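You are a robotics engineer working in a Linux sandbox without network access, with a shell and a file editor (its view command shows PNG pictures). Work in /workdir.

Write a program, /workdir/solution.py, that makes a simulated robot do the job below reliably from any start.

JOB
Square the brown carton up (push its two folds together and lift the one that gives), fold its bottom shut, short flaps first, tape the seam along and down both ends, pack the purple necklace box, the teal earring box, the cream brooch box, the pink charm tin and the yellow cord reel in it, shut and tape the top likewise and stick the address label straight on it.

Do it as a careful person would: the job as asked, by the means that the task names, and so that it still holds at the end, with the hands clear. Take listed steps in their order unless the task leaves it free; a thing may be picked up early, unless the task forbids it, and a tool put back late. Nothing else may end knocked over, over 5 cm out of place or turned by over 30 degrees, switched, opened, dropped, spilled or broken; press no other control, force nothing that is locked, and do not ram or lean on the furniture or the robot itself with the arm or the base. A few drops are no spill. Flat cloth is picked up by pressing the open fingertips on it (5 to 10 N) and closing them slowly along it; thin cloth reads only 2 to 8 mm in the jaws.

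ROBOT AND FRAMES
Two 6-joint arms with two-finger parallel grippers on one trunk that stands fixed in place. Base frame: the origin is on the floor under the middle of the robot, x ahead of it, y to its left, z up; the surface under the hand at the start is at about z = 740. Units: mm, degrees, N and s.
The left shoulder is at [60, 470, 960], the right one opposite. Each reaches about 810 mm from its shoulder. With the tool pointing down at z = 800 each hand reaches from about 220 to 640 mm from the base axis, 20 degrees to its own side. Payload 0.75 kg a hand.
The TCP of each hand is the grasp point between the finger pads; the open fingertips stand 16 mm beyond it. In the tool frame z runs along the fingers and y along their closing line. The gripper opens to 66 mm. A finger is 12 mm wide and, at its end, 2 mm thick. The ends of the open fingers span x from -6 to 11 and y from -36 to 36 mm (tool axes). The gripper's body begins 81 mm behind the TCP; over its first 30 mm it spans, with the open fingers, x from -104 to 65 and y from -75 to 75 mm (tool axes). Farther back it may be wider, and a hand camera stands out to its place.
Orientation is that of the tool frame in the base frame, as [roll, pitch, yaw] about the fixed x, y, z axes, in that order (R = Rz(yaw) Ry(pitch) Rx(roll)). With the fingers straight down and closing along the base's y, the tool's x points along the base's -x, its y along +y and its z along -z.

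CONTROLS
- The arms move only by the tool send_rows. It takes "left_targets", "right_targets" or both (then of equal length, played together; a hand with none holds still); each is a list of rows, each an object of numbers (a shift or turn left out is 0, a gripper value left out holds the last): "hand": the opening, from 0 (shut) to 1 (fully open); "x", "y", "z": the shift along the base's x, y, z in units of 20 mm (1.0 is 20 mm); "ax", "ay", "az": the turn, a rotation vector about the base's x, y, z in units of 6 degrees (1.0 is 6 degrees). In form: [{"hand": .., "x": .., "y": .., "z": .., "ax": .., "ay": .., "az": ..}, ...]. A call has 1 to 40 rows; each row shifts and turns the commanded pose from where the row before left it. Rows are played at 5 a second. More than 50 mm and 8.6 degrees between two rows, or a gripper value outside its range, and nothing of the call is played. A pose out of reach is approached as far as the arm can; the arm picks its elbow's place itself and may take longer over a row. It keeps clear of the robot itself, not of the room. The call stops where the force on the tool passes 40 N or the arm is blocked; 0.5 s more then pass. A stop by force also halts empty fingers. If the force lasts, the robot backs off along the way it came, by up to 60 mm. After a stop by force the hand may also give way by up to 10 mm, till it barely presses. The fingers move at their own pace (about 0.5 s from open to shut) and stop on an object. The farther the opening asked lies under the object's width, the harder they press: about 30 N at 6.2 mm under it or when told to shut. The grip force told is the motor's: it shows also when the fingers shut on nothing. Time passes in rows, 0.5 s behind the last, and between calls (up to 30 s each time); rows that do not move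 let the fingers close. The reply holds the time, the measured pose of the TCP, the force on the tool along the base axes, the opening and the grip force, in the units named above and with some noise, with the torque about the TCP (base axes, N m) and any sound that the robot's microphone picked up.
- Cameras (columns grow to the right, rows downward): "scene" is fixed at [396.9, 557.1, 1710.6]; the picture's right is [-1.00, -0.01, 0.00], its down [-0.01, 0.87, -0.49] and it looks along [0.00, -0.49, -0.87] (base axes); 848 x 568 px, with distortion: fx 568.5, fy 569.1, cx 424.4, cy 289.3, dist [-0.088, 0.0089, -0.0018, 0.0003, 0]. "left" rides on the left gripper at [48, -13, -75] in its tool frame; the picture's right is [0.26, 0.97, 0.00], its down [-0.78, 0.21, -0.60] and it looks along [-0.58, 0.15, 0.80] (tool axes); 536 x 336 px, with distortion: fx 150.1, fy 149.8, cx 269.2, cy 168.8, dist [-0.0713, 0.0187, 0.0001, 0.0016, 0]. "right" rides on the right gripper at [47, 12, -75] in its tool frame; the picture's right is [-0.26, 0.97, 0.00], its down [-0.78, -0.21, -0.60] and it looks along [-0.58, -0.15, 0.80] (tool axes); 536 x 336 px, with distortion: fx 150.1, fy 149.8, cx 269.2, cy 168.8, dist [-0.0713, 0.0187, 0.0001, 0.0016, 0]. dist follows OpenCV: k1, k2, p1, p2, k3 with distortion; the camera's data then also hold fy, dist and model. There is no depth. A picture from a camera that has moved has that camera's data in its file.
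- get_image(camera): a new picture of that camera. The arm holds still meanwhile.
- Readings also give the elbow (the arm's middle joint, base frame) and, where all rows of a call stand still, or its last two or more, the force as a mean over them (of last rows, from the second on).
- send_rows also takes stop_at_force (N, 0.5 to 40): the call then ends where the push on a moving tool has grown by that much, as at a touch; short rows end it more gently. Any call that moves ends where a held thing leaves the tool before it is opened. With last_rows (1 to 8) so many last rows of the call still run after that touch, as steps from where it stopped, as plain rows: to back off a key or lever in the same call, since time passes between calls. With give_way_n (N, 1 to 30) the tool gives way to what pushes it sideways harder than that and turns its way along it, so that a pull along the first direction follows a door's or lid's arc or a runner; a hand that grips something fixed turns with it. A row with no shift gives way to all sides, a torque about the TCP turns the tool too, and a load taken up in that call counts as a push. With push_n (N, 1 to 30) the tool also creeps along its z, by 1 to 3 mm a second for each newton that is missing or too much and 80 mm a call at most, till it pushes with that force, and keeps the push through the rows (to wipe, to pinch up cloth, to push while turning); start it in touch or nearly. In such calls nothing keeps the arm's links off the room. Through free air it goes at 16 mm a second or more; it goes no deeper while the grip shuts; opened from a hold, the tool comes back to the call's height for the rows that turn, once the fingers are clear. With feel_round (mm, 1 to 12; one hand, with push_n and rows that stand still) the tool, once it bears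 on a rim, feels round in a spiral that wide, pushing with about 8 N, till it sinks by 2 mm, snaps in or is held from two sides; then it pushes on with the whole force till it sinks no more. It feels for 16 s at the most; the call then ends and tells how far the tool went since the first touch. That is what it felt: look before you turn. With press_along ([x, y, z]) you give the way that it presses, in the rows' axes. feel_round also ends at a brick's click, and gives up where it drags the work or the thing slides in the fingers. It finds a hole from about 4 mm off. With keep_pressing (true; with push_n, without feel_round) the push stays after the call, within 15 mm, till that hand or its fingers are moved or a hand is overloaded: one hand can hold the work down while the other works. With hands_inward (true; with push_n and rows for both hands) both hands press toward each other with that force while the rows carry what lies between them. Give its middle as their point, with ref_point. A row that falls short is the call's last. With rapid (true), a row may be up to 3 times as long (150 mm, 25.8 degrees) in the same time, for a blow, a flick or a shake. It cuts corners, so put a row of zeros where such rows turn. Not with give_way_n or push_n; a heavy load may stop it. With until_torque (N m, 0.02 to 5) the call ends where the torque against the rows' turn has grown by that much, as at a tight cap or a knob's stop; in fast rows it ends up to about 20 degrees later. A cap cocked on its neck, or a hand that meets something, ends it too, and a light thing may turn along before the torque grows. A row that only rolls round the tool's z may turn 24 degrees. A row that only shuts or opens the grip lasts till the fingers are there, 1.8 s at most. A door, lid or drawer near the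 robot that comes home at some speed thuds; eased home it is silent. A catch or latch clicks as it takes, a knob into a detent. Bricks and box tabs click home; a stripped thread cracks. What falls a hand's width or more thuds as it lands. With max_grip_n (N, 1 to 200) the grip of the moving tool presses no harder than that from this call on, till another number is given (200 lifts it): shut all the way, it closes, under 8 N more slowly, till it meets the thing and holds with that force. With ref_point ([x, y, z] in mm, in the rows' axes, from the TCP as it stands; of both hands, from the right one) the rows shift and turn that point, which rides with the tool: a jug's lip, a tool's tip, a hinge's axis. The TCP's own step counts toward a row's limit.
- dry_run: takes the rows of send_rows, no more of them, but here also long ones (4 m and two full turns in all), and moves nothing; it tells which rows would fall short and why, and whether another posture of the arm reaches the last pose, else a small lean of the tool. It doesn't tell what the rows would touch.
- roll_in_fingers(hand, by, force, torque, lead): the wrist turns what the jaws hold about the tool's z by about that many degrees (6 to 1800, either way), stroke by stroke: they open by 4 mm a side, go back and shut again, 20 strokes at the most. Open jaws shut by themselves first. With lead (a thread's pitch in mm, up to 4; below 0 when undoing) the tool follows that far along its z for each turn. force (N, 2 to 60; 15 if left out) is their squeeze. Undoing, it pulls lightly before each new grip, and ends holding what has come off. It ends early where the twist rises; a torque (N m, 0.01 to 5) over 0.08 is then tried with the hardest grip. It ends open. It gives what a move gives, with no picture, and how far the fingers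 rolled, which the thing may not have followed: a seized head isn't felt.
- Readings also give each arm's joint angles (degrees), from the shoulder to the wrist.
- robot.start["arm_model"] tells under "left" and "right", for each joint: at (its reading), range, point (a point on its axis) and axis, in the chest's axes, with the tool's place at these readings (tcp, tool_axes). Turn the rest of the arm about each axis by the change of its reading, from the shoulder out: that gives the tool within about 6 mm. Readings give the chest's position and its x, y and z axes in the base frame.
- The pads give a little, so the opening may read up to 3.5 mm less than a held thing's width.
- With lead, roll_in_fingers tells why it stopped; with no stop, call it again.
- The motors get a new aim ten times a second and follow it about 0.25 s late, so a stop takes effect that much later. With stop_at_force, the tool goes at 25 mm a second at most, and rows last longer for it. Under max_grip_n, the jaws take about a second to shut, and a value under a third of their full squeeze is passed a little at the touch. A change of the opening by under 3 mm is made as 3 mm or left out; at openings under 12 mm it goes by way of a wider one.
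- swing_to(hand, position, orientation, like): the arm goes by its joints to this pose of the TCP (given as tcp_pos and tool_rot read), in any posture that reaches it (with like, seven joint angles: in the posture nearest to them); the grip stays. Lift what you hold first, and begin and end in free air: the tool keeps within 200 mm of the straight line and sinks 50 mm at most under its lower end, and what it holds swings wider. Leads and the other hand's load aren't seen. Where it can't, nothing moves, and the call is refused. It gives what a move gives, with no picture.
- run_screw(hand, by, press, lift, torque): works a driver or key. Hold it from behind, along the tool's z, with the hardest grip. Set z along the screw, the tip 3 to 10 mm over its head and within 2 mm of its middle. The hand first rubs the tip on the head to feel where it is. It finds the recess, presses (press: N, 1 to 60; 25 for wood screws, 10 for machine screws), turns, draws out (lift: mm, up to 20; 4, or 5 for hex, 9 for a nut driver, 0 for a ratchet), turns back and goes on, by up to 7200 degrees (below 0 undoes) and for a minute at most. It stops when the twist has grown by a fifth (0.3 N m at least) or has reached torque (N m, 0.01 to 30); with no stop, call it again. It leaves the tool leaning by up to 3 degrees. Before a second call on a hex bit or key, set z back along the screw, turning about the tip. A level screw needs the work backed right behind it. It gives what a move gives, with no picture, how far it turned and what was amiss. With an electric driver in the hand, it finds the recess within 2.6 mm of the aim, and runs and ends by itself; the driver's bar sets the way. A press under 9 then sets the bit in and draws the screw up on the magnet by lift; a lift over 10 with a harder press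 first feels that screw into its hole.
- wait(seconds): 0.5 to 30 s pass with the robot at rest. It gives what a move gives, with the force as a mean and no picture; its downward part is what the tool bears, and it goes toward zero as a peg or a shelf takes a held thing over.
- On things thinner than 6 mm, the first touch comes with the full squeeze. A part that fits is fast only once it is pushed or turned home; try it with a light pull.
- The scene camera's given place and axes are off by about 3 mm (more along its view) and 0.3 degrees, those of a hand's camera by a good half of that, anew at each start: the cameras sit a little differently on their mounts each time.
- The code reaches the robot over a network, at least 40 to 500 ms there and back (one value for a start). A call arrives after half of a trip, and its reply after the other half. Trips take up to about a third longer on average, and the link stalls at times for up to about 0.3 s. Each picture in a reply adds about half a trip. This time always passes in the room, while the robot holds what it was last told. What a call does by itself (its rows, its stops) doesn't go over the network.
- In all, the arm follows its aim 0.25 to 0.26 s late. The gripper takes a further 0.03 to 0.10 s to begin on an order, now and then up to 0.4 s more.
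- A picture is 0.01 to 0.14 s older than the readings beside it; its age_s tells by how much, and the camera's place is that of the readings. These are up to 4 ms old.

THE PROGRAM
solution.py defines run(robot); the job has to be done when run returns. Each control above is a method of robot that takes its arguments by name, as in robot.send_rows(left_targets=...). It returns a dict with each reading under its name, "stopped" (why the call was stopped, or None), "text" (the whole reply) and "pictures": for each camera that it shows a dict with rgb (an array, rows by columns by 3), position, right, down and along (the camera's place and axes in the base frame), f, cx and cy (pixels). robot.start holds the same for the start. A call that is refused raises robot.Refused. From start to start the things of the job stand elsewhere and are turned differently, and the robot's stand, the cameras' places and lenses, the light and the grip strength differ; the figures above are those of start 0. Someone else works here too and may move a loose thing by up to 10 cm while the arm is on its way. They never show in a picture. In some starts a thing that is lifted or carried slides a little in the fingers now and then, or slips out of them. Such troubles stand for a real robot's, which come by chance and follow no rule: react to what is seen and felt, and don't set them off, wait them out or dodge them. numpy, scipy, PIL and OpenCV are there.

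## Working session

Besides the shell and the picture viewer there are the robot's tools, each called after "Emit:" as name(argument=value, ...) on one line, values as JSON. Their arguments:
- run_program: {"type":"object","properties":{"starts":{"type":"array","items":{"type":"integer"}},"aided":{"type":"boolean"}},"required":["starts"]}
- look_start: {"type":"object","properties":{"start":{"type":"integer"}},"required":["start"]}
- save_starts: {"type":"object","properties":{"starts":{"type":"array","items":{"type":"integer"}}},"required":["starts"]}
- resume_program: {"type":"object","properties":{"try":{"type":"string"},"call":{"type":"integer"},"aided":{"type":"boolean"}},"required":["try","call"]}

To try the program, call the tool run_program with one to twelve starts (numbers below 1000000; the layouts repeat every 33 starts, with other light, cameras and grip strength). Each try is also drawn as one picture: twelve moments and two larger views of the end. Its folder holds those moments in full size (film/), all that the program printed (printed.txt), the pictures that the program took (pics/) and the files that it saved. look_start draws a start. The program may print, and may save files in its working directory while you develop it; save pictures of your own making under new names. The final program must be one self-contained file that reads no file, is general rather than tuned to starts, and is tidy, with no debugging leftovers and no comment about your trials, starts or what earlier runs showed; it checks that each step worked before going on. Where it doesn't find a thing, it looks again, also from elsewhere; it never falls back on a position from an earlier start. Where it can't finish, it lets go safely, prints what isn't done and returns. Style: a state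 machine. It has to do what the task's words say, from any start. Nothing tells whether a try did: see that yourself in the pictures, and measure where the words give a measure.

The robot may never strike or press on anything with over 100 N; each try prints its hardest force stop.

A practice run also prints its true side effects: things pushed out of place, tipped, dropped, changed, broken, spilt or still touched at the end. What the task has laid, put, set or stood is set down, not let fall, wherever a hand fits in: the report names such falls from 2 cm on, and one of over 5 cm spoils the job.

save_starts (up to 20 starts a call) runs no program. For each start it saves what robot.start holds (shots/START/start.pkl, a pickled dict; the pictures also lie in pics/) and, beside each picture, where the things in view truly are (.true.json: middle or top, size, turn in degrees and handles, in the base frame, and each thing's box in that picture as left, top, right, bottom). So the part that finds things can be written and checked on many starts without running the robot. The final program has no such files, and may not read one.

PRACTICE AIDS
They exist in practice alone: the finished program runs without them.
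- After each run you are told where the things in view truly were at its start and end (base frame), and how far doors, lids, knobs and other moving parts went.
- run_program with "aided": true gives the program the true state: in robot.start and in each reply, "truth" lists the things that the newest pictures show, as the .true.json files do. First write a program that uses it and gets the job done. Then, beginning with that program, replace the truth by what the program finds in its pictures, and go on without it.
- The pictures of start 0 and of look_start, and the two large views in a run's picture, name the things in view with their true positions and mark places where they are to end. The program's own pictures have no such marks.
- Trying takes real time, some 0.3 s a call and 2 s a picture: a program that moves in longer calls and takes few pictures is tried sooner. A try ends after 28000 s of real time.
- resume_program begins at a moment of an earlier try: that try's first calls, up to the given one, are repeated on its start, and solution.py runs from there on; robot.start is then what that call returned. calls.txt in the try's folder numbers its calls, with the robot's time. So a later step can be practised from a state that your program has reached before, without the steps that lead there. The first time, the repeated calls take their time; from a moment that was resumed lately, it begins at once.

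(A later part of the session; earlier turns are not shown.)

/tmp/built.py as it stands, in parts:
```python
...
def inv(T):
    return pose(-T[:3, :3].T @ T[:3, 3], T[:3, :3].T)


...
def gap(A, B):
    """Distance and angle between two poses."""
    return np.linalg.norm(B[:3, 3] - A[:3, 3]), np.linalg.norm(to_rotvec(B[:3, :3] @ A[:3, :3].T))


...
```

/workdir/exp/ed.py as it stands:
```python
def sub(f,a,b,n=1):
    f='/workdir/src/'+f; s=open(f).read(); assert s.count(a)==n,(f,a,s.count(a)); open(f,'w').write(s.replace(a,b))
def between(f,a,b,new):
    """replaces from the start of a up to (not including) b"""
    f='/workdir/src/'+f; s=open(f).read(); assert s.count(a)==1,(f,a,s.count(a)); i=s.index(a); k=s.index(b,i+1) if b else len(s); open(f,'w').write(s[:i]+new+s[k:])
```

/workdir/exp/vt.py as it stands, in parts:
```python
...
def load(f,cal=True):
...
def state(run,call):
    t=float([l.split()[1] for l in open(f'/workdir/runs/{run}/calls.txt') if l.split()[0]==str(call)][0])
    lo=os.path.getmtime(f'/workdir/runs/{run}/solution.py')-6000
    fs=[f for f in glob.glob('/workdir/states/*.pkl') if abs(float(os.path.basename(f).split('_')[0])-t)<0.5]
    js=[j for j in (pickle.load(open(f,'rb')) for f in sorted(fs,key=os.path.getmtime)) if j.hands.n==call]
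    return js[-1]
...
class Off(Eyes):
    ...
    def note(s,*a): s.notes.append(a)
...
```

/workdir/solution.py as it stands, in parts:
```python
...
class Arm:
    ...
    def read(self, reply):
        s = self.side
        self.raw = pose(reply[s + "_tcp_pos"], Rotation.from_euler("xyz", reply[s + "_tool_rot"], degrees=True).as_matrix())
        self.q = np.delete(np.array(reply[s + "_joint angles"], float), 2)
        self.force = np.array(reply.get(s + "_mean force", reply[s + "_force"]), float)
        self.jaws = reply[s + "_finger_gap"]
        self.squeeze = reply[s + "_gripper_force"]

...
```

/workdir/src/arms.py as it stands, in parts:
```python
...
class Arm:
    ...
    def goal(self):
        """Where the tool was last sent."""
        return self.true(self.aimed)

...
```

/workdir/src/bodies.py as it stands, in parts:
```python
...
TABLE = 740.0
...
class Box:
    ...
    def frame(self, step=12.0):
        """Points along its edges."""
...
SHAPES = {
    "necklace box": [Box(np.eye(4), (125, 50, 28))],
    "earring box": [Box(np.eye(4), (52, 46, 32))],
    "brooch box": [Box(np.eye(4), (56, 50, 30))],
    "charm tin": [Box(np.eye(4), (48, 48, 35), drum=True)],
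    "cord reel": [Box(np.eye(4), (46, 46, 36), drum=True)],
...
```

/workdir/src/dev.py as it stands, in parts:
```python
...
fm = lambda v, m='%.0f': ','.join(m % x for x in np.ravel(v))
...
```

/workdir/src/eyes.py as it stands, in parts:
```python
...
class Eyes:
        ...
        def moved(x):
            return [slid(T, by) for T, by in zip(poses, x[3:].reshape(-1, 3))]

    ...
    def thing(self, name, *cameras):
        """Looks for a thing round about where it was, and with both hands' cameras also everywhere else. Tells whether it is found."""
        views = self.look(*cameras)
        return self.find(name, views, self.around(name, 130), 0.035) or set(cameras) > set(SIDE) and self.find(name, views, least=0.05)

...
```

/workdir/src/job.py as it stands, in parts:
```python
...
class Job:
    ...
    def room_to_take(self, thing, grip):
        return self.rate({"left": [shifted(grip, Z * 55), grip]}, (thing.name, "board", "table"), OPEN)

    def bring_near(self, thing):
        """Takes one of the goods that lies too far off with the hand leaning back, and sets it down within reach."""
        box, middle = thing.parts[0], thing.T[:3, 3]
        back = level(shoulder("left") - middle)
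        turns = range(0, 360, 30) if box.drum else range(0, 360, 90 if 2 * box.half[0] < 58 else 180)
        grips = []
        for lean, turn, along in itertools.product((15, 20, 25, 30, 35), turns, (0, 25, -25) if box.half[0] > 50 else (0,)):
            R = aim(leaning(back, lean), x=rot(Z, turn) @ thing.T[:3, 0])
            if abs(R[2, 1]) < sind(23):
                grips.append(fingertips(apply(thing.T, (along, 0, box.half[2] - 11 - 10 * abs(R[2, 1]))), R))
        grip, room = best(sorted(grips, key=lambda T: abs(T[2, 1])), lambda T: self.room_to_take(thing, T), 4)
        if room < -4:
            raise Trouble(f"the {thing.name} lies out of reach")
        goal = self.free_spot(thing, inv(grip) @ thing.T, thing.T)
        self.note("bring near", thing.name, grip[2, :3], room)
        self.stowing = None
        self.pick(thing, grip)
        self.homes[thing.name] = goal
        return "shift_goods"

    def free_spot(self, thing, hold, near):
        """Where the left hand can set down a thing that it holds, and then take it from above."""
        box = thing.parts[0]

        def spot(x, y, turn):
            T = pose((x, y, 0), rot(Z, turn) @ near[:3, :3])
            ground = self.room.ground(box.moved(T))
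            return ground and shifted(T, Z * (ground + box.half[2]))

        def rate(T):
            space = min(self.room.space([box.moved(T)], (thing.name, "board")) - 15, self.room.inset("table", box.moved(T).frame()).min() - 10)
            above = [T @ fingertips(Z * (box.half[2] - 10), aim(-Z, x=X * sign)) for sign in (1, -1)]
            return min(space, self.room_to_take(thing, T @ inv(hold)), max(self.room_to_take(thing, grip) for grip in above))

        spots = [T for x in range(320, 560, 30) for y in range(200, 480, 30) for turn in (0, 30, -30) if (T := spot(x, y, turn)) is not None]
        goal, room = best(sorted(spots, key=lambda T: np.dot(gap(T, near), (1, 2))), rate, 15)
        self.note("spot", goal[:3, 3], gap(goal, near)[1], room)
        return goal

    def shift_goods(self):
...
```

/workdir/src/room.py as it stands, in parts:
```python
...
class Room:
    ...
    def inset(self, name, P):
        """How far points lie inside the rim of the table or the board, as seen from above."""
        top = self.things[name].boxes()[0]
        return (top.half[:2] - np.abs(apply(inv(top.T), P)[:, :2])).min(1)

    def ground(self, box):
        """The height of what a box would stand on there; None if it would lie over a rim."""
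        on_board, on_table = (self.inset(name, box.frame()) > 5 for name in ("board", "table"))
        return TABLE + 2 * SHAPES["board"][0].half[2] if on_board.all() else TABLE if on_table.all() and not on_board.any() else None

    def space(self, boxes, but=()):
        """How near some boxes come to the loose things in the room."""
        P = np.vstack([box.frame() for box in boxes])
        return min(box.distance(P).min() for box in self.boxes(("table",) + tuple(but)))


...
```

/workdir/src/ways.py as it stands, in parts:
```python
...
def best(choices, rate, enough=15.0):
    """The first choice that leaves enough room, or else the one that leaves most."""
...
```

```bash
cd /workdir/exp; grep -n "ground(" ../src/*.py; python3 - <<'E'
from ed import *
sub('job.py','''        goal, room = best(sorted(spots, key=lambda T: np.dot(gap(T, near), (1, 2))), rate, 15)
        self.note("spot", goal[:3, 3], gap(goal, near)[1], room)
        return goal
''','''        return best(sorted(spots, key=lambda T: np.dot(gap(T, near), (1, 2))), rate, 15)[0]
''')
sub('job.py','''grip[2, :3], room)''','''grip[2, :3], room, goal[:3, 3], gap(goal, thing.T)[1])''')
E
cat > x1.py <<'E'
from vt import *
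import time
for run,call in (('143_start115',413),('143_start112',391),('143_start119',392),('118_start71',355),('143_start122',523),('118_start67',465),('118_start86',369),('143_start112',547),('143_start119',514)):
    try: j=state(run,call)
    except Exception as e: print(run,e); continue
    a=j.arm['left']; home=j.homes[a.load.name]; box=a.load.parts[0]
    T=j.free_spot(a.load,a.hold,a.load.T)
    print(run,a.load.name,*(f"| {fm(M[:3,3])} room {j.room_to_take(a.load,M@inv(a.hold)):.0f} board {fm([f(j.room.inset('board',box.moved(M).frame())) for f in (min,max)])} table {j.room.inset('table',box.moved(M).frame()).min():.0f}" for M in (home,T)))
print(SHAPES['board'][0].half)
E
python3 x1.py
```

```text
../src/eyes.py:155:            if name in GOODS and self.room.ground(SHAPES[name][0].moved(T)) == TABLE:
../src/job.py:964:            ground = self.room.ground(box.moved(T))
../src/room.py:152:    def ground(self, box):
143_start115 necklace box | 350,290,754 room 5 board -122,-17 table 42 | 410,440,754 room 13 board -125,-15 table 39
143_start112 necklace box | 320,290,754 room 5 board -143,-87 table 33 | 350,320,754 room 14 board -128,-26 table 41
143_start119 necklace box | 350,260,754 room 4 board -126,-1 table 48 | 320,290,754 room 14 board -117,-43 table 45
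118_start71 necklace box | 350,290,754 room 7 board -108,-21 table 64 | 380,380,754 room 11 board -97,5 table 79
143_start122 necklace box | 350,290,754 room 6 board -62,-5 table 63 | 320,320,754 room 8 board -119,-18 table 32
118_start67 necklace box | 440,440,754 room 10 board -147,-19 table 37 | 410,410,754 room 16 board -164,-32 table 52
118_start86 necklace box | 440,440,754 room 4 board -58,-2 table 14 | 320,290,754 room 14 board -117,-43 table 46
143_start112 brooch box | 440,350,755 room 13 board -60,-2 table 73 | 530,380,755 room 25 board -70,3 table 38
143_start119 brooch box | 440,440,755 room 10 board -56,-5 table 43 | 380,320,755 room 15 board -63,2 table 105
[ 95.  150.    5.5]
```

```bash
cd /workdir/exp; sed -n 148,160p ../src/eyes.py; python3 - <<'E'
from ed import *
between('room.py','''    def ground(self, box):''','''    def space(self''','''    def ground(self, box, spare=-5.0):
        """The height of what a box would stand on there; None if it would lie over a rim, or beside the board with too little to spare."""
        board, table = (self.inset(name, box.frame()) for name in ("board", "table"))
        return TABLE + 2 * SHAPES["board"][0].half[2] if board.min() > 5 else TABLE if table.min() > 5 and board.max() <= -spare else None

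''')
sub('job.py','''self.room.ground(box.moved(T))''','''self.room.ground(box.moved(T), 10)''')
E
python3 x1.py
```

```text
    def find(self, name, views, area=EVERYWHERE, least=0.025):
        """Looks for a thing in an area of the table by its colours, and lays its edges on those in the pictures. Tells whether it is there."""
        others, area = self.others(name, *GOES_WITH.get(name, ())), np.clip(area, *self.around("table", 0))
        height = TABLE + (HEIGHTS[name] if name in HEIGHTS else SHAPES[name][0].half[2] + 2 * HEIGHTS["board"])
        top, found, last = least, None, [self.things[name].T] if name in self.things and name != "carton" else []
        for T, colour in spot(views, name, height, area, [box for box in others if name in GOODS and box.name != "board"], last):
            if name in GOODS and self.room.ground(SHAPES[name][0].moved(T)) == TABLE:
                T[2, 3] = TABLE + SHAPES[name][0].half[2]
            seen = fit(views, lambda x: outline(name, slid(T, x)), (12, 12, 10), others, 10 if name in GOODS else 14)
            if colour * seen.share > top:
                top, found = colour * seen.share, slid(T, seen.x)
        self.note("find", name, found, top)
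143_start115 necklace box | 350,290,754 room 5 board -122,-17 table 42 | 410,440,754 room 13 board -125,-15 table 39
143_start112 necklace box | 320,290,754 room 5 board -143,-87 table 33 | 350,320,754 room 14 board -128,-26 table 41
143_start119 necklace box | 350,260,754 room 4 board -126,-1 table 48 | 320,290,754 room 14 board -117,-43 table 45
118_start71 necklace box | 350,290,754 room 7 board -108,-21 table 64 | 320,350,754 room 10 board -146,-44 table 43
143_start122 necklace box | 350,290,754 room 6 board -62,-5 table 63 | 320,320,754 room 8 board -119,-18 table 32
118_start67 necklace box | 440,440,754 room 10 board -147,-19 table 37 | 410,410,754 room 16 board -164,-32 table 52
118_start86 necklace box | 440,440,754 room 4 board -58,-2 table 14 | 320,290,754 room 14 board -117,-43 table 46
143_start112 brooch box | 440,350,755 room 13 board -60,-2 table 73 | 470,380,755 room 18 board -87,-15 table 39
143_start119 brooch box | 440,440,755 room 10 board -56,-5 table 43 | 410,440,755 room 15 board -93,-21 table 44
[ 95.  150.    5.5]
```

```bash
cd /workdir; python3 build.py; grep -n "note(\|open(\|truth\|traceback" solution.py; python3 -c "import ast;ast.parse(open('solution.py').read())"; cp solution.py old/solution_155.py; rm -rf old/src_155; cp -r src old/src_155; cd src; timeout 500 python3 mock.py "[20]" finish 2>&1 | tail -5 | cut -c1-200
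```

```text
unused [] twice set() 2635 lines, longest 161
```

Emit:
run_program(starts=[149,150,151,152,153,154,155,156,157,158,159,160])

```text
start 149: the program ran to its end; ended at 2087 s after 892 calls; force stops 1, the hardest at 40 N; side effects: none; picture: runs/155_start149/film.png
truly, at the start (base frame, mm): brown carton middle [430.0, 40.0, 742.0], turned -90.0 degrees; purple necklace box middle [444.0, 409.0, 765.0], turned 42.0 degrees; brown carton inside top [385.0, 40.0, 818.0], turned -90.0 degrees; teal earring box middle [482.0, 304.0, 767.0], turned 42.0 degrees; cream brooch box middle [548.0, 371.0, 766.0], turned 42.0 degrees; pink charm tin middle [553.0, 234.0, 768.0], turned 45.0 degrees; yellow cord reel middle [619.0, 301.0, 769.0], turned 45.0 degrees; address label middle [406.0, -486.0, 815.0], turned -120.0 degrees; brown carton back bottom flap middle [341.0, -110.0, 751.0], turned to 0.0 degrees (shut 90.0, open 0.0); brown carton front bottom flap middle [341.0, 40.0, 742.0], turned to 0.0 degrees (shut 90.0, open 0.0); brown carton left bottom flap middle [345.0, 75.0, 748.0], turned to 0.0 degrees (shut 90.0, open 0.0); brown carton back wall middle [430.0, -110.0, 751.0], turned to 178.0 degrees (shut 90.0, open 0.0); brown carton left wall middle [430.0, 75.0, 748.0], turned to 2.0 degrees (shut 90.0, open 0.0); brown carton back top flap middle [519.0, -110.0, 751.0], turned to 0.0 degrees (shut 90.0, open 0.0); brown carton front top flap middle [519.0, 40.0, 742.0], turned to 0.0 degrees (shut 90.0, open 0.0); brown carton left top flap middle [515.0, 75.0, 748.0], turned to 0.0 degrees (shut 90.0, open 0.0)
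truly, at the end (base frame, mm): brown carton middle [314.0, -122.0, 792.0], turned 147.0 degrees; address label middle [376.0, -32.0, 845.0], turned 58.0 degrees; brown carton front top flap middle [335.0, -91.0, 843.0], turned to 90.2 degrees (shut 90.0, open 0.0); brown carton left top flap middle [415.0, -98.0, 836.0], turned to 95.1 degrees (shut 90.0, open 0.0); brown carton back top flap middle [372.0, -22.0, 843.0], turned to 90.4 degrees (shut 90.0, open 0.0); brown carton right top flap middle [293.0, -15.0, 835.0], turned to 95.6 degrees (shut 90.0, open 0.0); brown carton left wall middle [447.0, -118.0, 792.0], turned to 87.5 degrees (shut 90.0, open 0.0); red tape gun middle [444.0, -283.0, 769.0], turned -8.0 degrees; brown carton right wall middle [260.0, 5.0, 792.0], turned to 87.5 degrees (shut 90.0, open 0.0); brown carton back wall middle [393.0, 9.0, 792.0], turned to 92.5 degrees (shut 90.0, open 0.0); grey project board middle [519.0, 335.0, 745.0], turned 45.0 degrees; label feeder middle [428.0, -499.0, 777.0], turned -121.0 degrees
truly, parts that move: brown carton back bottom flap turns from 90 (shut) to 0 (open) degrees: 0 at the start, -1.6 to 90.5 on the way, 90.3 at the end; brown carton front bottom flap turns from 90 (shut) to 0 (open) degrees: 0 at the start, -0.9 to 90.5 on the way, 90 at the end; brown carton left bottom flap turns from 90 (shut) to 0 (open) degrees: 0 at the start, -0.5 to 160.9 on the way, 89.7 at the end; brown carton back wall turns from 90 (shut) to 0 (open) degrees: 178 at the start, 45 to 178 on the way, 92.5 at the end; brown carton left wall turns from 90 (shut) to 0 (open) degrees: 2 at the start, 2 to 135 on the way, 87.5 at the end; brown carton back top flap turns from 90 (shut) to 0 (open) degrees: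 0 at the start, -116 to 90.5 on the way, 90.4 at the end; brown carton front top flap turns from 90 (shut) to 0 (open) degrees: 0 at the start, -113.9 to 90.5 on the way, 90.2 at the end; brown carton left top flap turns from 90 (shut) to 0 (open) degrees: 0 at the start, 0 to 159 on the way, 95.1 at the end
tape_seam: the tape does not stick along the seam
return_gun: stopped in row 2 (right hand): the force on the tool passed its limit at 40 N
The carton is packed, taped and labelled.

start 150: the program ran to its end; ended at 1676 s after 879 calls; force stops 0; side effects: none; picture: runs/155_start150/film.png
truly, at the start (base frame, mm): brown carton middle [372.0, 98.0, 742.0], turned -93.0 degrees; purple necklace box middle [447.0, 338.0, 765.0], turned 89.0 degrees; brown carton inside top [328.0, 101.0, 818.0], turned -93.0 degrees; teal earring box middle [548.0, 293.0, 767.0], turned 89.0 degrees; cream brooch box middle [545.0, 387.0, 766.0], turned 89.0 degrees; pink charm tin middle [648.0, 296.0, 768.0], turned 92.0 degrees; yellow cord reel middle [645.0, 390.0, 769.0], turned 92.0 degrees; address label middle [328.0, -414.0, 815.0], turned -80.0 degrees; brown carton back bottom flap middle [275.0, -47.0, 751.0], turned to 0.0 degrees (shut 90.0, open 0.0); brown carton back wall middle [364.0, -52.0, 751.0], turned to 178.0 degrees (shut 90.0, open 0.0); brown carton front bottom flap middle [284.0, 103.0, 742.0], turned to 0.0 degrees (shut 90.0, open 0.0); brown carton left bottom flap middle [290.0, 138.0, 748.0], turned to 0.0 degrees (shut 90.0, open 0.0); brown carton left wall middle [374.0, 133.0, 748.0], turned to 2.0 degrees (shut 90.0, open 0.0); brown carton back top flap middle [452.0, -57.0, 751.0], turned to 0.0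 degrees (shut 90.0, open 0.0); grey project board middle [552.0, 341.0, 745.0], turned 92.0 degrees; brown carton front top flap middle [461.0, 93.0, 742.0], turned to 0.0 degrees (shut 90.0, open 0.0)
truly, at the end (base frame, mm): brown carton middle [320.0, -119.0, 792.0], turned 146.0 degrees; address label middle [382.0, -31.0, 845.0], turned 56.0 degrees; brown carton front top flap middle [342.0, -88.0, 843.0], turned to 90.3 degrees (shut 90.0, open 0.0); brown carton left top flap middle [421.0, -97.0, 836.0], turned to 94.5 degrees (shut 90.0, open 0.0); brown carton back top flap middle [380.0, -20.0, 843.0], turned to 90.5 degrees (shut 90.0, open 0.0); brown carton right top flap middle [300.0, -11.0, 835.0], turned to 95.8 degrees (shut 90.0, open 0.0); red tape gun middle [428.0, -259.0, 769.0], turned 1.0 degrees; brown carton left wall middle [453.0, -117.0, 792.0], turned to 87.5 degrees (shut 90.0, open 0.0); label feeder middle [353.0, -410.0, 777.0], turned -80.0 degrees; brown carton right wall middle [268.0, 9.0, 792.0], turned to 87.5 degrees (shut 90.0, open 0.0); brown carton back wall middle [401.0, 11.0, 792.0], turned to 92.5 degrees (shut 90.0, open 0.0); grey project board middle [552.0, 341.0, 745.0], turned 92.0 degrees
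truly, parts that move: brown carton back bottom flap turns from 90 (shut) to 0 (open) degrees: 0 at the start, -1.8 to 90.6 on the way, 90.1 at the end; brown carton back wall turns from 90 (shut) to 0 (open) degrees: 178 at the start, 45 to 178 on the way, 92.5 at the end; brown carton front bottom flap turns from 90 (shut) to 0 (open) degrees: 0 at the start, -3.8 to 90.5 on the way, 90 at the end; brown carton left bottom flap turns from 90 (shut) to 0 (open) degrees: 0 at the start, -1 to 160.4 on the way, 89.7 at the end; brown carton left wall turns from 90 (shut) to 0 (open) degrees: 2 at the start, 2 to 135 on the way, 87.5 at the end; brown carton back top flap turns from 90 (shut) to 0 (open) degrees: 0 at the start, -116.2 to 90.5 on the way, 90.5 at the end; brown carton front top flap turns from 90 (shut) to 0 (open) degrees: 0 at the start, -115.5 to 90.4 on the way, 90.3 at the end; brown carton left top flap turns from 90 (shut) to 0 (open) degrees: 0 at the start, 0 to 158.5 on the way, 94.5 at the end
take_goods: stopped in row 5 (left hand): the held thing left the tool; the commanded pose is now the measured one
stow_goods: the necklace box has slipped out
take_goods: the necklace box has been moved
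The carton is packed, taped and labelled.

start 151: the program ran to its end; ended at 1599 s after 808 calls; force stops 0; side effects: none; picture: runs/155_start151/film.png
truly, at the start (base frame, mm): brown carton middle [390.0, 26.0, 742.0], turned -84.0 degrees; purple necklace box middle [587.0, 228.0, 765.0], turned 169.0 degrees; brown carton inside top [345.0, 21.0, 818.0], turned -84.0 degrees; teal earring box middle [648.0, 321.0, 767.0], turned 169.0 degrees; cream brooch box middle [555.0, 333.0, 766.0], turned 169.0 degrees; pink charm tin middle [661.0, 420.0, 768.0], turned 172.0 degrees; yellow cord reel middle [568.0, 432.0, 769.0], turned 172.0 degrees; address label middle [335.0, -468.0, 815.0], turned -112.0 degrees; brown carton left wall middle [386.0, 60.0, 748.0], turned to 2.0 degrees (shut 90.0, open 0.0); brown carton left bottom flap middle [302.0, 51.0, 748.0], turned to 0.0 degrees (shut 90.0, open 0.0); brown carton left top flap middle [470.0, 70.0, 748.0], turned to 0.0 degrees (shut 90.0, open 0.0); brown carton back bottom flap middle [318.0, -133.0, 751.0], turned to 0.0 degrees (shut 90.0, open 0.0); brown carton front bottom flap middle [301.0, 16.0, 742.0], turned to 0.0 degrees (shut 90.0, open 0.0); brown carton back wall middle [406.0, -123.0, 751.0], turned to 178.0 degrees (shut 90.0, open 0.0); brown carton front top flap middle [478.0, 35.0, 742.0], turned to 0.0 degrees (shut 90.0, open 0.0); grey project board middle [601.0, 332.0, 745.0], turned 172.0 degrees
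truly, at the end (base frame, mm): brown carton middle [324.0, -123.0, 792.0], turned 147.0 degrees; address label middle [383.0, -37.0, 845.0], turned 57.0 degrees; brown carton front top flap middle [345.0, -91.0, 843.0], turned to 90.3 degrees (shut 90.0, open 0.0); brown carton left top flap middle [424.0, -98.0, 836.0], turned to 94.3 degrees (shut 90.0, open 0.0); brown carton back top flap middle [382.0, -23.0, 843.0], turned to 90.4 degrees (shut 90.0, open 0.0); brown carton right top flap middle [302.0, -15.0, 836.0], turned to 94.7 degrees (shut 90.0, open 0.0); brown carton left wall middle [457.0, -118.0, 792.0], turned to 87.5 degrees (shut 90.0, open 0.0); red tape gun middle [481.0, -300.0, 769.0], turned 3.0 degrees; brown carton right wall middle [270.0, 5.0, 792.0], turned to 87.5 degrees (shut 90.0, open 0.0); brown carton back wall middle [403.0, 9.0, 792.0], turned to 92.5 degrees (shut 90.0, open 0.0); label feeder middle [359.0, -478.0, 777.0], turned -112.0 degrees
truly, parts that move: brown carton left wall turns from 90 (shut) to 0 (open) degrees: 2 at the start, 2 to 135 on the way, 87.5 at the end; brown carton left bottom flap turns from 90 (shut) to 0 (open) degrees: 0 at the start, 0 to 160.4 on the way, 89.7 at the end; brown carton left top flap turns from 90 (shut) to 0 (open) degrees: 0 at the start, 0 to 158.5 on the way, 94.3 at the end; brown carton back bottom flap turns from 90 (shut) to 0 (open) degrees: 0 at the start, 0 to 90.5 on the way, 90.2 at the end; brown carton front bottom flap turns from 90 (shut) to 0 (open) degrees: 0 at the start, -0.4 to 90.5 on the way, 90 at the end; brown carton back wall turns from 90 (shut) to 0 (open) degrees: 178 at the start, 45 to 178 on the way, 92.5 at the end; brown carton front top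 flap turns from 90 (shut) to 0 (open) degrees: 0 at the start, -118.2 to 90.4 on the way, 90.3 at the end; brown carton back top flap turns from 90 (shut) to 0 (open) degrees: 0 at the start, -116.5 to 90.4 on the way, 90.4 at the end
The carton is packed, taped and labelled.

start 152: the program ran to its end; ended at 1500 s after 813 calls; force stops 0; side effects: none; picture: runs/155_start152/film.png
truly, at the start (base frame, mm): brown carton middle [403.0, 39.0, 742.0], turned -89.0 degrees; purple necklace box middle [668.0, 271.0, 765.0], turned -120.0 degrees; brown carton inside top [358.0, 39.0, 818.0], turned -89.0 degrees; teal earring box middle [601.0, 360.0, 767.0], turned -120.0 degrees; cream brooch box middle [558.0, 276.0, 766.0], turned -120.0 degrees; pink charm tin middle [512.0, 406.0, 768.0], turned -117.0 degrees; yellow cord reel middle [469.0, 322.0, 769.0], turned -117.0 degrees; address label middle [393.0, -484.0, 815.0], turned -63.0 degrees; brown carton back bottom flap middle [316.0, -112.0, 751.0], turned to 0.0 degrees (shut 90.0, open 0.0); brown carton back wall middle [405.0, -110.0, 751.0], turned to 178.0 degrees (shut 90.0, open 0.0); brown carton front bottom flap middle [314.0, 38.0, 742.0], turned to 0.0 degrees (shut 90.0, open 0.0); brown carton left bottom flap middle [317.0, 73.0, 748.0], turned to 0.0 degrees (shut 90.0, open 0.0); brown carton left wall middle [402.0, 75.0, 748.0], turned to 2.0 degrees (shut 90.0, open 0.0); brown carton back top flap middle [494.0, -109.0, 751.0], turned to 0.0 degrees (shut 90.0, open 0.0); grey project board middle [574.0, 319.0, 745.0], turned -117.0 degrees; brown carton front top flap middle [491.0, 41.0, 742.0], turned to 0.0 degrees (shut 90.0, open 0.0)
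truly, at the end (base frame, mm): brown carton middle [325.0, -128.0, 792.0], turned 149.0 degrees; address label middle [353.0, -87.0, 845.0], turned 58.0 degrees; brown carton front top flap middle [345.0, -96.0, 843.0], turned to 90.4 degrees (shut 90.0, open 0.0); brown carton left top flap middle [424.0, -100.0, 836.0], turned to 94.9 degrees (shut 90.0, open 0.0); brown carton back top flap middle [379.0, -26.0, 843.0], turned to 90.4 degrees (shut 90.0, open 0.0); brown carton right top flap middle [300.0, -21.0, 836.0], turned to 94.6 degrees (shut 90.0, open 0.0); red tape gun middle [446.0, -283.0, 769.0], turned 2.0 degrees; brown carton right wall middle [266.0, -3.0, 792.0], turned to 87.6 degrees (shut 90.0, open 0.0); brown carton back wall middle [399.0, 6.0, 792.0], turned to 92.4 degrees (shut 90.0, open 0.0); label feeder middle [417.0, -473.0, 777.0], turned -63.0 degrees
truly, parts that move: brown carton back bottom flap turns from 90 (shut) to 0 (open) degrees: 0 at the start, 0 to 90.4 on the way, 90.3 at the end; brown carton back wall turns from 90 (shut) to 0 (open) degrees: 178 at the start, 45 to 178 on the way, 92.4 at the end; brown carton front bottom flap turns from 90 (shut) to 0 (open) degrees: 0 at the start, 0 to 90.5 on the way, 90 at the end; brown carton left bottom flap turns from 90 (shut) to 0 (open) degrees: 0 at the start, -0.7 to 160.1 on the way, 89.7 at the end; brown carton left wall turns from 90 (shut) to 0 (open) degrees: 2 at the start, 2 to 135 on the way, 87.6 at the end; brown carton back top flap turns from 90 (shut) to 0 (open) degrees: 0 at the start, -120.8 to 90.5 on the way, 90.4 at the end; brown carton front top flap turns from 90 (shut) to 0 (open) degrees: 0 at the start, -118.7 to 90.5 on the way, 90.4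 at the end; brown carton left top flap turns from 90 (shut) to 0 (open) degrees: 0 at the start, 0 to 159.1 on the way, 94.9 at the end
The carton is packed, taped and labelled.

start 153: the program ran to its end; ended at 1733 s after 816 calls; force stops 0; side effects: none; picture: runs/155_start153/film.png
truly, at the start (base frame, mm): brown carton middle [430.0, 40.0, 742.0], turned -90.0 degrees; purple necklace box middle [336.0, 312.0, 765.0], turned 116.0 degrees; brown carton inside top [385.0, 40.0, 818.0], turned -90.0 degrees; teal earring box middle [447.0, 317.0, 767.0], turned 116.0 degrees; cream brooch box middle [402.0, 400.0, 766.0], turned 116.0 degrees; pink charm tin middle [534.0, 365.0, 768.0], turned 119.0 degrees; yellow cord reel middle [489.0, 448.0, 769.0], turned 119.0 degrees; address label middle [354.0, -460.0, 815.0], turned -90.0 degrees; brown carton back bottom flap middle [341.0, -110.0, 751.0], turned to 0.0 degrees (shut 90.0, open 0.0); brown carton front bottom flap middle [341.0, 40.0, 742.0], turned to 0.0 degrees (shut 90.0, open 0.0); brown carton left bottom flap middle [345.0, 75.0, 748.0], turned to 0.0 degrees (shut 90.0, open 0.0); brown carton back wall middle [430.0, -110.0, 751.0], turned to 178.0 degrees (shut 90.0, open 0.0); brown carton left wall middle [430.0, 75.0, 748.0], turned to 2.0 degrees (shut 90.0, open 0.0); brown carton back top flap middle [519.0, -110.0, 751.0], turned to 0.0 degrees (shut 90.0, open 0.0); brown carton front top flap middle [519.0, 40.0, 742.0], turned to 0.0 degrees (shut 90.0, open 0.0); brown carton left top flap middle [515.0, 75.0, 748.0], turned to 0.0 degrees (shut 90.0, open 0.0)
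truly, at the end (base frame, mm): brown carton middle [322.0, -124.0, 792.0], turned 147.0 degrees; address label middle [383.0, -37.0, 845.0], turned 57.0 degrees; brown carton front top flap middle [343.0, -92.0, 843.0], turned to 90.1 degrees (shut 90.0, open 0.0); brown carton left top flap middle [423.0, -100.0, 838.0], turned to 91.4 degrees (shut 90.0, open 0.0); brown carton back top flap middle [381.0, -24.0, 843.0], turned to 90.5 degrees (shut 90.0, open 0.0); brown carton right top flap middle [301.0, -17.0, 835.0], turned to 95.7 degrees (shut 90.0, open 0.0); red tape gun middle [471.0, -303.0, 769.0], turned -1.0 degrees; grey project board middle [428.0, 362.0, 745.0], turned 119.0 degrees; brown carton right wall middle [268.0, 3.0, 792.0], turned to 87.5 degrees (shut 90.0, open 0.0); label feeder middle [380.0, -460.0, 777.0], turned -90.0 degrees; brown carton back wall middle [402.0, 8.0, 792.0], turned to 92.5 degrees (shut 90.0, open 0.0)
truly, parts that move: brown carton back bottom flap turns from 90 (shut) to 0 (open) degrees: 0 at the start, -0.5 to 90.5 on the way, 90.2 at the end; brown carton front bottom flap turns from 90 (shut) to 0 (open) degrees: 0 at the start, -0.4 to 90.4 on the way, 90 at the end; brown carton left bottom flap turns from 90 (shut) to 0 (open) degrees: 0 at the start, 0 to 160.9 on the way, 89.7 at the end; brown carton back wall turns from 90 (shut) to 0 (open) degrees: 178 at the start, 45 to 178 on the way, 92.5 at the end; brown carton left wall turns from 90 (shut) to 0 (open) degrees: 2 at the start, 2 to 135 on the way, 87.5 at the end; brown carton back top flap turns from 90 (shut) to 0 (open) degrees: 0 at the start, -114.7 to 90.5 on the way, 90.5 at the end; brown carton front top flap turns from 90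 (shut) to 0 (open) degrees: 0 at the start, -118.3 to 90.4 on the way, 90.1 at the end; brown carton left top flap turns from 90 (shut) to 0 (open) degrees: 0 at the start, 0 to 153.1 on the way, 91.4 at the end
The carton is packed, taped and labelled.

start 154: the program ran to its end; ended at 1889 s after 873 calls; force stops 0; side effects: none; picture: runs/155_start154/film.png
truly, at the start (base frame, mm): brown carton middle [409.0, 80.0, 742.0], turned -109.0 degrees; purple necklace box middle [601.0, 398.0, 765.0], turned -83.0 degrees; brown carton inside top [367.0, 94.0, 818.0], turned -109.0 degrees; teal earring box middle [494.0, 428.0, 767.0], turned -83.0 degrees; cream brooch box middle [510.0, 335.0, 766.0], turned -83.0 degrees; pink charm tin middle [396.0, 411.0, 768.0], turned -80.0 degrees; yellow cord reel middle [412.0, 318.0, 769.0], turned -80.0 degrees; address label middle [347.0, -483.0, 815.0], turned -103.0 degrees; grey project board middle [497.0, 380.0, 745.0], turned -80.0 degrees; brown carton back bottom flap middle [277.0, -33.0, 751.0], turned to 0.0 degrees (shut 90.0, open 0.0); brown carton back wall middle [361.0, -62.0, 751.0], turned to 178.0 degrees (shut 90.0, open 0.0); brown carton front bottom flap middle [325.0, 109.0, 742.0], turned to 0.0 degrees (shut 90.0, open 0.0); brown carton back top flap middle [445.0, -90.0, 751.0], turned to 0.0 degrees (shut 90.0, open 0.0); brown carton left bottom flap middle [340.0, 141.0, 748.0], turned to 0.0 degrees (shut 90.0, open 0.0); brown carton left wall middle [420.0, 113.0, 748.0], turned to 2.0 degrees (shut 90.0, open 0.0); brown carton front top flap middle [493.0, 52.0, 742.0], turned to 0.0 degrees (shut 90.0, open 0.0)
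truly, at the end (base frame, mm): brown carton middle [319.0, -123.0, 792.0], turned 147.0 degrees; address label middle [380.0, -36.0, 845.0], turned 57.0 degrees; brown carton front top flap middle [340.0, -91.0, 843.0], turned to 90.2 degrees (shut 90.0, open 0.0); brown carton left top flap middle [420.0, -98.0, 836.0], turned to 94.9 degrees (shut 90.0, open 0.0); brown carton back top flap middle [377.0, -22.0, 843.0], turned to 90.4 degrees (shut 90.0, open 0.0); brown carton right top flap middle [297.0, -15.0, 836.0], turned to 94.9 degrees (shut 90.0, open 0.0); red tape gun middle [480.0, -290.0, 769.0], turned 11.0 degrees; brown carton right wall middle [264.0, 4.0, 792.0], turned to 87.5 degrees (shut 90.0, open 0.0); brown carton back wall middle [397.0, 10.0, 792.0], turned to 92.5 degrees (shut 90.0, open 0.0); label feeder middle [372.0, -489.0, 777.0], turned -103.0 degrees; grey project board middle [497.0, 380.0, 745.0], turned -80.0 degrees
truly, parts that move: brown carton back bottom flap turns from 90 (shut) to 0 (open) degrees: 0 at the start, 0 to 90.5 on the way, 90.3 at the end; brown carton back wall turns from 90 (shut) to 0 (open) degrees: 178 at the start, 45 to 178 on the way, 92.5 at the end; brown carton front bottom flap turns from 90 (shut) to 0 (open) degrees: 0 at the start, 0 to 90.5 on the way, 90 at the end; brown carton back top flap turns from 90 (shut) to 0 (open) degrees: 0 at the start, -115.9 to 90.4 on the way, 90.4 at the end; brown carton left bottom flap turns from 90 (shut) to 0 (open) degrees: 0 at the start, -0.8 to 159.5 on the way, 89.7 at the end; brown carton left wall turns from 90 (shut) to 0 (open) degrees: 2 at the start, 2 to 135 on the way, 87.5 at the end; brown carton front top flap turns from 90 (shut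) to 0 (open) degrees: 0 at the start, -117 to 90.4 on the way, 90.2 at the end; brown carton left top flap turns from 90 (shut) to 0 (open) degrees: 0 at the start, 0 to 158.9 on the way, 94.9 at the end
The tape has a gap.
The carton is packed, taped and labelled.

start 155: the program ran to its end; ended at 808 s after 352 calls; force stops 3, the hardest at 55 N; side effects: none; picture: runs/155_start155/film.png
truly, at the start (base frame, mm): brown carton middle [430.0, 40.0, 742.0], turned -90.0 degrees; purple necklace box middle [641.0, 285.0, 765.0], turned -105.0 degrees; brown carton inside top [385.0, 40.0, 818.0], turned -90.0 degrees; teal earring box middle [553.0, 352.0, 767.0], turned -105.0 degrees; cream brooch box middle [534.0, 260.0, 766.0], turned -104.0 degrees; pink charm tin middle [455.0, 372.0, 768.0], turned -102.0 degrees; yellow cord reel middle [436.0, 280.0, 769.0], turned -102.0 degrees; address label middle [354.0, -460.0, 815.0], turned -90.0 degrees; brown carton back bottom flap middle [341.0, -110.0, 751.0], turned to 0.0 degrees (shut 90.0, open 0.0); grey project board middle [538.0, 306.0, 745.0], turned -102.0 degrees; brown carton front bottom flap middle [341.0, 40.0, 742.0], turned to 0.0 degrees (shut 90.0, open 0.0); brown carton left bottom flap middle [345.0, 75.0, 748.0], turned to 0.0 degrees (shut 90.0, open 0.0); brown carton back wall middle [430.0, -110.0, 751.0], turned to 178.0 degrees (shut 90.0, open 0.0); brown carton left wall middle [430.0, 75.0, 748.0], turned to 2.0 degrees (shut 90.0, open 0.0); brown carton back top flap middle [519.0, -110.0, 751.0], turned to 0.0 degrees (shut 90.0, open 0.0); brown carton front top flap middle [519.0, 40.0, 742.0], turned to 0.0 degrees (shut 90.0, open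 0.0)
truly, at the end (base frame, mm): brown carton middle [313.0, -126.0, 866.0], turned -34.0 degrees; purple necklace box middle [641.0, 285.0, 765.0], turned -105.0 degrees; brown carton inside top [356.0, -62.0, 911.0], turned -34.0 degrees; teal earring box middle [553.0, 352.0, 767.0], turned -105.0 degrees; cream brooch box middle [534.0, 260.0, 766.0], turned -104.0 degrees; pink charm tin middle [455.0, 372.0, 768.0], turned -102.0 degrees; yellow cord reel middle [436.0, 280.0, 769.0], turned -102.0 degrees; address label middle [354.0, -460.0, 815.0], turned -90.0 degrees; brown carton front bottom flap middle [329.0, -101.0, 941.0], turned to 50.8 degrees (shut 90.0, open 0.0); brown carton right bottom flap middle [421.0, -103.0, 909.0], turned to 96.1 degrees (shut 90.0, open 0.0); brown carton back bottom flap middle [387.0, -26.0, 941.0], turned to 50.7 degrees (shut 90.0, open 0.0); brown carton left bottom flap middle [296.0, -24.0, 909.0], turned to 96.0 degrees (shut 90.0, open 0.0); brown carton right wall middle [451.0, -126.0, 866.0], turned to 87.4 degrees (shut 90.0, open 0.0); brown carton left wall middle [265.0, -2.0, 866.0], turned to 87.4 degrees (shut 90.0, open 0.0); brown carton front top flap middle [314.0, -125.0, 778.0], turned to 2.1 degrees (shut 90.0, open 0.0); brown carton back wall middle [404.0, -2.0, 866.0], turned to 92.6 degrees (shut 90.0, open 0.0)
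truly, parts that move: brown carton back bottom flap turns from 90 (shut) to 0 (open) degrees: 0 at the start, -1.5 to 90.5 on the way, 50.7 at the end; brown carton front bottom flap turns from 90 (shut) to 0 (open) degrees: 0 at the start, -0.5 to 90.5 on the way, 50.8 at the end; brown carton left bottom flap turns from 90 (shut) to 0 (open) degrees: 0 at the start, 0 to 160.3 on the way, 96 at the end; brown carton back wall turns from 90 (shut) to 0 (open) degrees: 178 at the start, 45 to 178 on the way, 92.6 at the end; brown carton left wall turns from 90 (shut) to 0 (open) degrees: 2 at the start, 2 to 135 on the way, 87.4 at the end; brown carton back top flap turns from 90 (shut) to 0 (open) degrees: 0 at the start, 0 to 4.1 on the way, 0.9 at the end; brown carton front top flap turns from 90 (shut) to 0 (open) degrees: 0 at the start, 0 to 2.8 on the way, 2.1 at the end; brown carton left top flap turns from 90 (shut) to 0 (open) degrees: 0 at the start, 0 to 0 on the way, -0 at the end
fetch_gun: stopped in row 9 (right hand): the held thing left the tool; the commanded pose is now the measured one
shift_gun: stopped in row 3 (right hand): the force on the tool passed its limit at 55 N
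shift_gun: stopped in row 3 (right hand): the force on the tool passed its limit at 47 N
fetch_gun: stopped in row 4 (right hand): the force on the tool passed its limit at 40 N
recover: the right hand cannot reach [ 362. -371.  840.]
recover: the right hand cannot reach [ 362. -371.  840.]
recover: the right hand cannot reach [ 362. -371.  840.]
recover: the right hand cannot reach [ 362. -371.  840.]
recover: the right hand cannot reach [ 362. -371.  840.]
recover: the right hand cannot reach [ 362. -371.  840.]
recover: the right hand cannot reach [ 362. -371.  840.]
recover: the right hand cannot reach [ 362. -371.  840.]
recover: the right hand cannot reach [ 362. -371.  840.]
recover: the right hand cannot reach [ 362. -371.  840.]
recover: the right hand cannot reach [ 362. -371.  840.]
recover: the right hand cannot reach [ 362. -371.  840.]
recover: the right hand cannot reach [ 362. -371.  840.]
recover: the right hand cannot reach [ 362. -371.  840.]
recover: the right hand cannot reach [ 362. -371.  840.]
recover: the right hand cannot reach [ 362. -371.  840.]
recover: the right hand cannot reach [ 362. -371.  840.]
recover: the right hand cannot reach [ 362. -371.  840.]
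recover: the right hand cannot reach [ 362. -371.  840.]
recover: the right hand cannot reach [ 362. -371.  840.]
recover: the right hand cannot reach [ 362. -371.  840.]
recover: the right hand cannot reach [ 362. -371.  840.]
recover: the right hand cannot reach [ 362. -371.  840.]
recover: the right hand cannot reach [ 362. -371.  840.]
recover: the right hand cannot reach [ 362. -371.  840.]
recover: the right hand cannot reach [ 362. -371.  840.]
recover: the right hand cannot reach [ 362. -371.  840.]
recover: the right hand cannot reach [ 362. -371.  840.]
recover: the right hand cannot reach [ 362. -371.  840.]
recover: the right hand cannot reach [ 362. -371.  840.]
recover: the right hand cannot reach [ 362. -371.  840.]
recover: the right hand cannot reach [ 362. -371.  840.]
recover: the right hand cannot reach [ 362. -371.  840.]
Not done: taping the bottom, packing the necklace box, packing the earring box, packing the brooch box, packing the charm tin, packing the cord reel, taping the top, sticking the label on.

start 156: the program ran to its end; ended at 1444 s after 773 calls; force stops 0; side effects: none; picture: runs/155_start156/film.png
truly, at the start (base frame, mm): brown carton middle [407.0, -24.0, 742.0], turned -58.0 degrees; purple necklace box middle [536.0, 259.0, 765.0], turned -120.0 degrees; brown carton inside top [370.0, -48.0, 818.0], turned -58.0 degrees; teal earring box middle [469.0, 347.0, 767.0], turned -120.0 degrees; cream brooch box middle [426.0, 263.0, 766.0], turned -120.0 degrees; pink charm tin middle [380.0, 392.0, 768.0], turned -117.0 degrees; yellow cord reel middle [337.0, 309.0, 769.0], turned -117.0 degrees; address label middle [421.0, -523.0, 815.0], turned -120.0 degrees; grey project board middle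 [442.0, 306.0, 745.0], turned -117.0 degrees; brown carton left bottom flap middle [317.0, -40.0, 748.0], turned to 0.0 degrees (shut 90.0, open 0.0); brown carton front bottom flap middle [332.0, -71.0, 742.0], turned to 0.0 degrees (shut 90.0, open 0.0); brown carton left wall middle [389.0, 6.0, 748.0], turned to 2.0 degrees (shut 90.0, open 0.0); brown carton left top flap middle [461.0, 51.0, 748.0], turned to 0.0 degrees (shut 90.0, open 0.0); brown carton back bottom flap middle [412.0, -198.0, 751.0], turned to 0.0 degrees (shut 90.0, open 0.0); brown carton back wall middle [487.0, -151.0, 751.0], turned to 178.0 degrees (shut 90.0, open 0.0); brown carton front top flap middle [483.0, 23.0, 742.0], turned to 0.0 degrees (shut 90.0, open 0.0)
truly, at the end (base frame, mm): brown carton middle [317.0, -114.0, 792.0], turned 146.0 degrees; address label middle [380.0, -26.0, 845.0], turned 56.0 degrees; brown carton front top flap middle [338.0, -83.0, 843.0], turned to 90.3 degrees (shut 90.0, open 0.0); brown carton left top flap middle [417.0, -92.0, 836.0], turned to 94.6 degrees (shut 90.0, open 0.0); brown carton back top flap middle [376.0, -15.0, 843.0], turned to 90.4 degrees (shut 90.0, open 0.0); brown carton right top flap middle [297.0, -6.0, 836.0], turned to 95.4 degrees (shut 90.0, open 0.0); grey project board middle [442.0, 306.0, 745.0], turned -117.0 degrees; brown carton right wall middle [265.0, 14.0, 792.0], turned to 87.5 degrees (shut 90.0, open 0.0); brown carton back wall middle [398.0, 16.0, 792.0], turned to 92.5 degrees (shut 90.0, open 0.0); red tape gun middle [487.0, -369.0, 769.0], turned -1.0 degrees
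truly, parts that move: brown carton left bottom flap turns from 90 (shut) to 0 (open) degrees: 0 at the start, -0.6 to 159.7 on the way, 89.7 at the end; brown carton front bottom flap turns from 90 (shut) to 0 (open) degrees: 0 at the start, -1.5 to 90.4 on the way, 90 at the end; brown carton left wall turns from 90 (shut) to 0 (open) degrees: 2 at the start, 2 to 135 on the way, 87.5 at the end; brown carton left top flap turns from 90 (shut) to 0 (open) degrees: 0 at the start, 0 to 158.5 on the way, 94.6 at the end; brown carton back bottom flap turns from 90 (shut) to 0 (open) degrees: 0 at the start, -1.6 to 90.5 on the way, 90.3 at the end; brown carton back wall turns from 90 (shut) to 0 (open) degrees: 178 at the start, 45 to 178 on the way, 92.5 at the end; brown carton front top flap turns from 90 (shut) to 0 (open) degrees: 0 at the start, -116.9 to 90.4 on the way, 90.3 at the end; brown carton back top flap turns from 90 (shut) to 0 (open) degrees: 0 at the start, -117 to 90.5 on the way, 90.4 at the end
The carton is packed, taped and labelled.

start 157: the program ran to its end; ended at 1698 s after 814 calls; force stops 0; side effects: none; picture: runs/155_start157/film.png
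truly, at the start (base frame, mm): brown carton middle [447.0, 36.0, 742.0], turned -93.0 degrees; purple necklace box middle [475.0, 350.0, 765.0], turned 100.0 degrees; brown carton inside top [403.0, 38.0, 818.0], turned -93.0 degrees; teal earring box middle [583.0, 326.0, 767.0], turned 100.0 degrees; cream brooch box middle [561.0, 418.0, 766.0], turned 101.0 degrees; pink charm tin middle [680.0, 349.0, 768.0], turned 103.0 degrees; yellow cord reel middle [659.0, 441.0, 769.0], turned 103.0 degrees; address label middle [364.0, -470.0, 815.0], turned -109.0 degrees; brown carton back bottom flap middle [351.0, -110.0, 751.0], turned to 0.0 degrees (shut 90.0, open 0.0); brown carton back wall middle [440.0, -114.0, 751.0], turned to 178.0 degrees (shut 90.0, open 0.0); brown carton front bottom flap middle [359.0, 40.0, 742.0], turned to 0.0 degrees (shut 90.0, open 0.0); brown carton left bottom flap middle [364.0, 75.0, 748.0], turned to 0.0 degrees (shut 90.0, open 0.0); brown carton left wall middle [449.0, 71.0, 748.0], turned to 2.0 degrees (shut 90.0, open 0.0); brown carton back top flap middle [529.0, -118.0, 751.0], turned to 0.0 degrees (shut 90.0, open 0.0); brown carton front top flap middle [536.0, 31.0, 742.0], turned to 0.0 degrees (shut 90.0, open 0.0); brown carton left top flap middle [534.0, 67.0, 748.0], turned to 0.0 degrees (shut 90.0, open 0.0)
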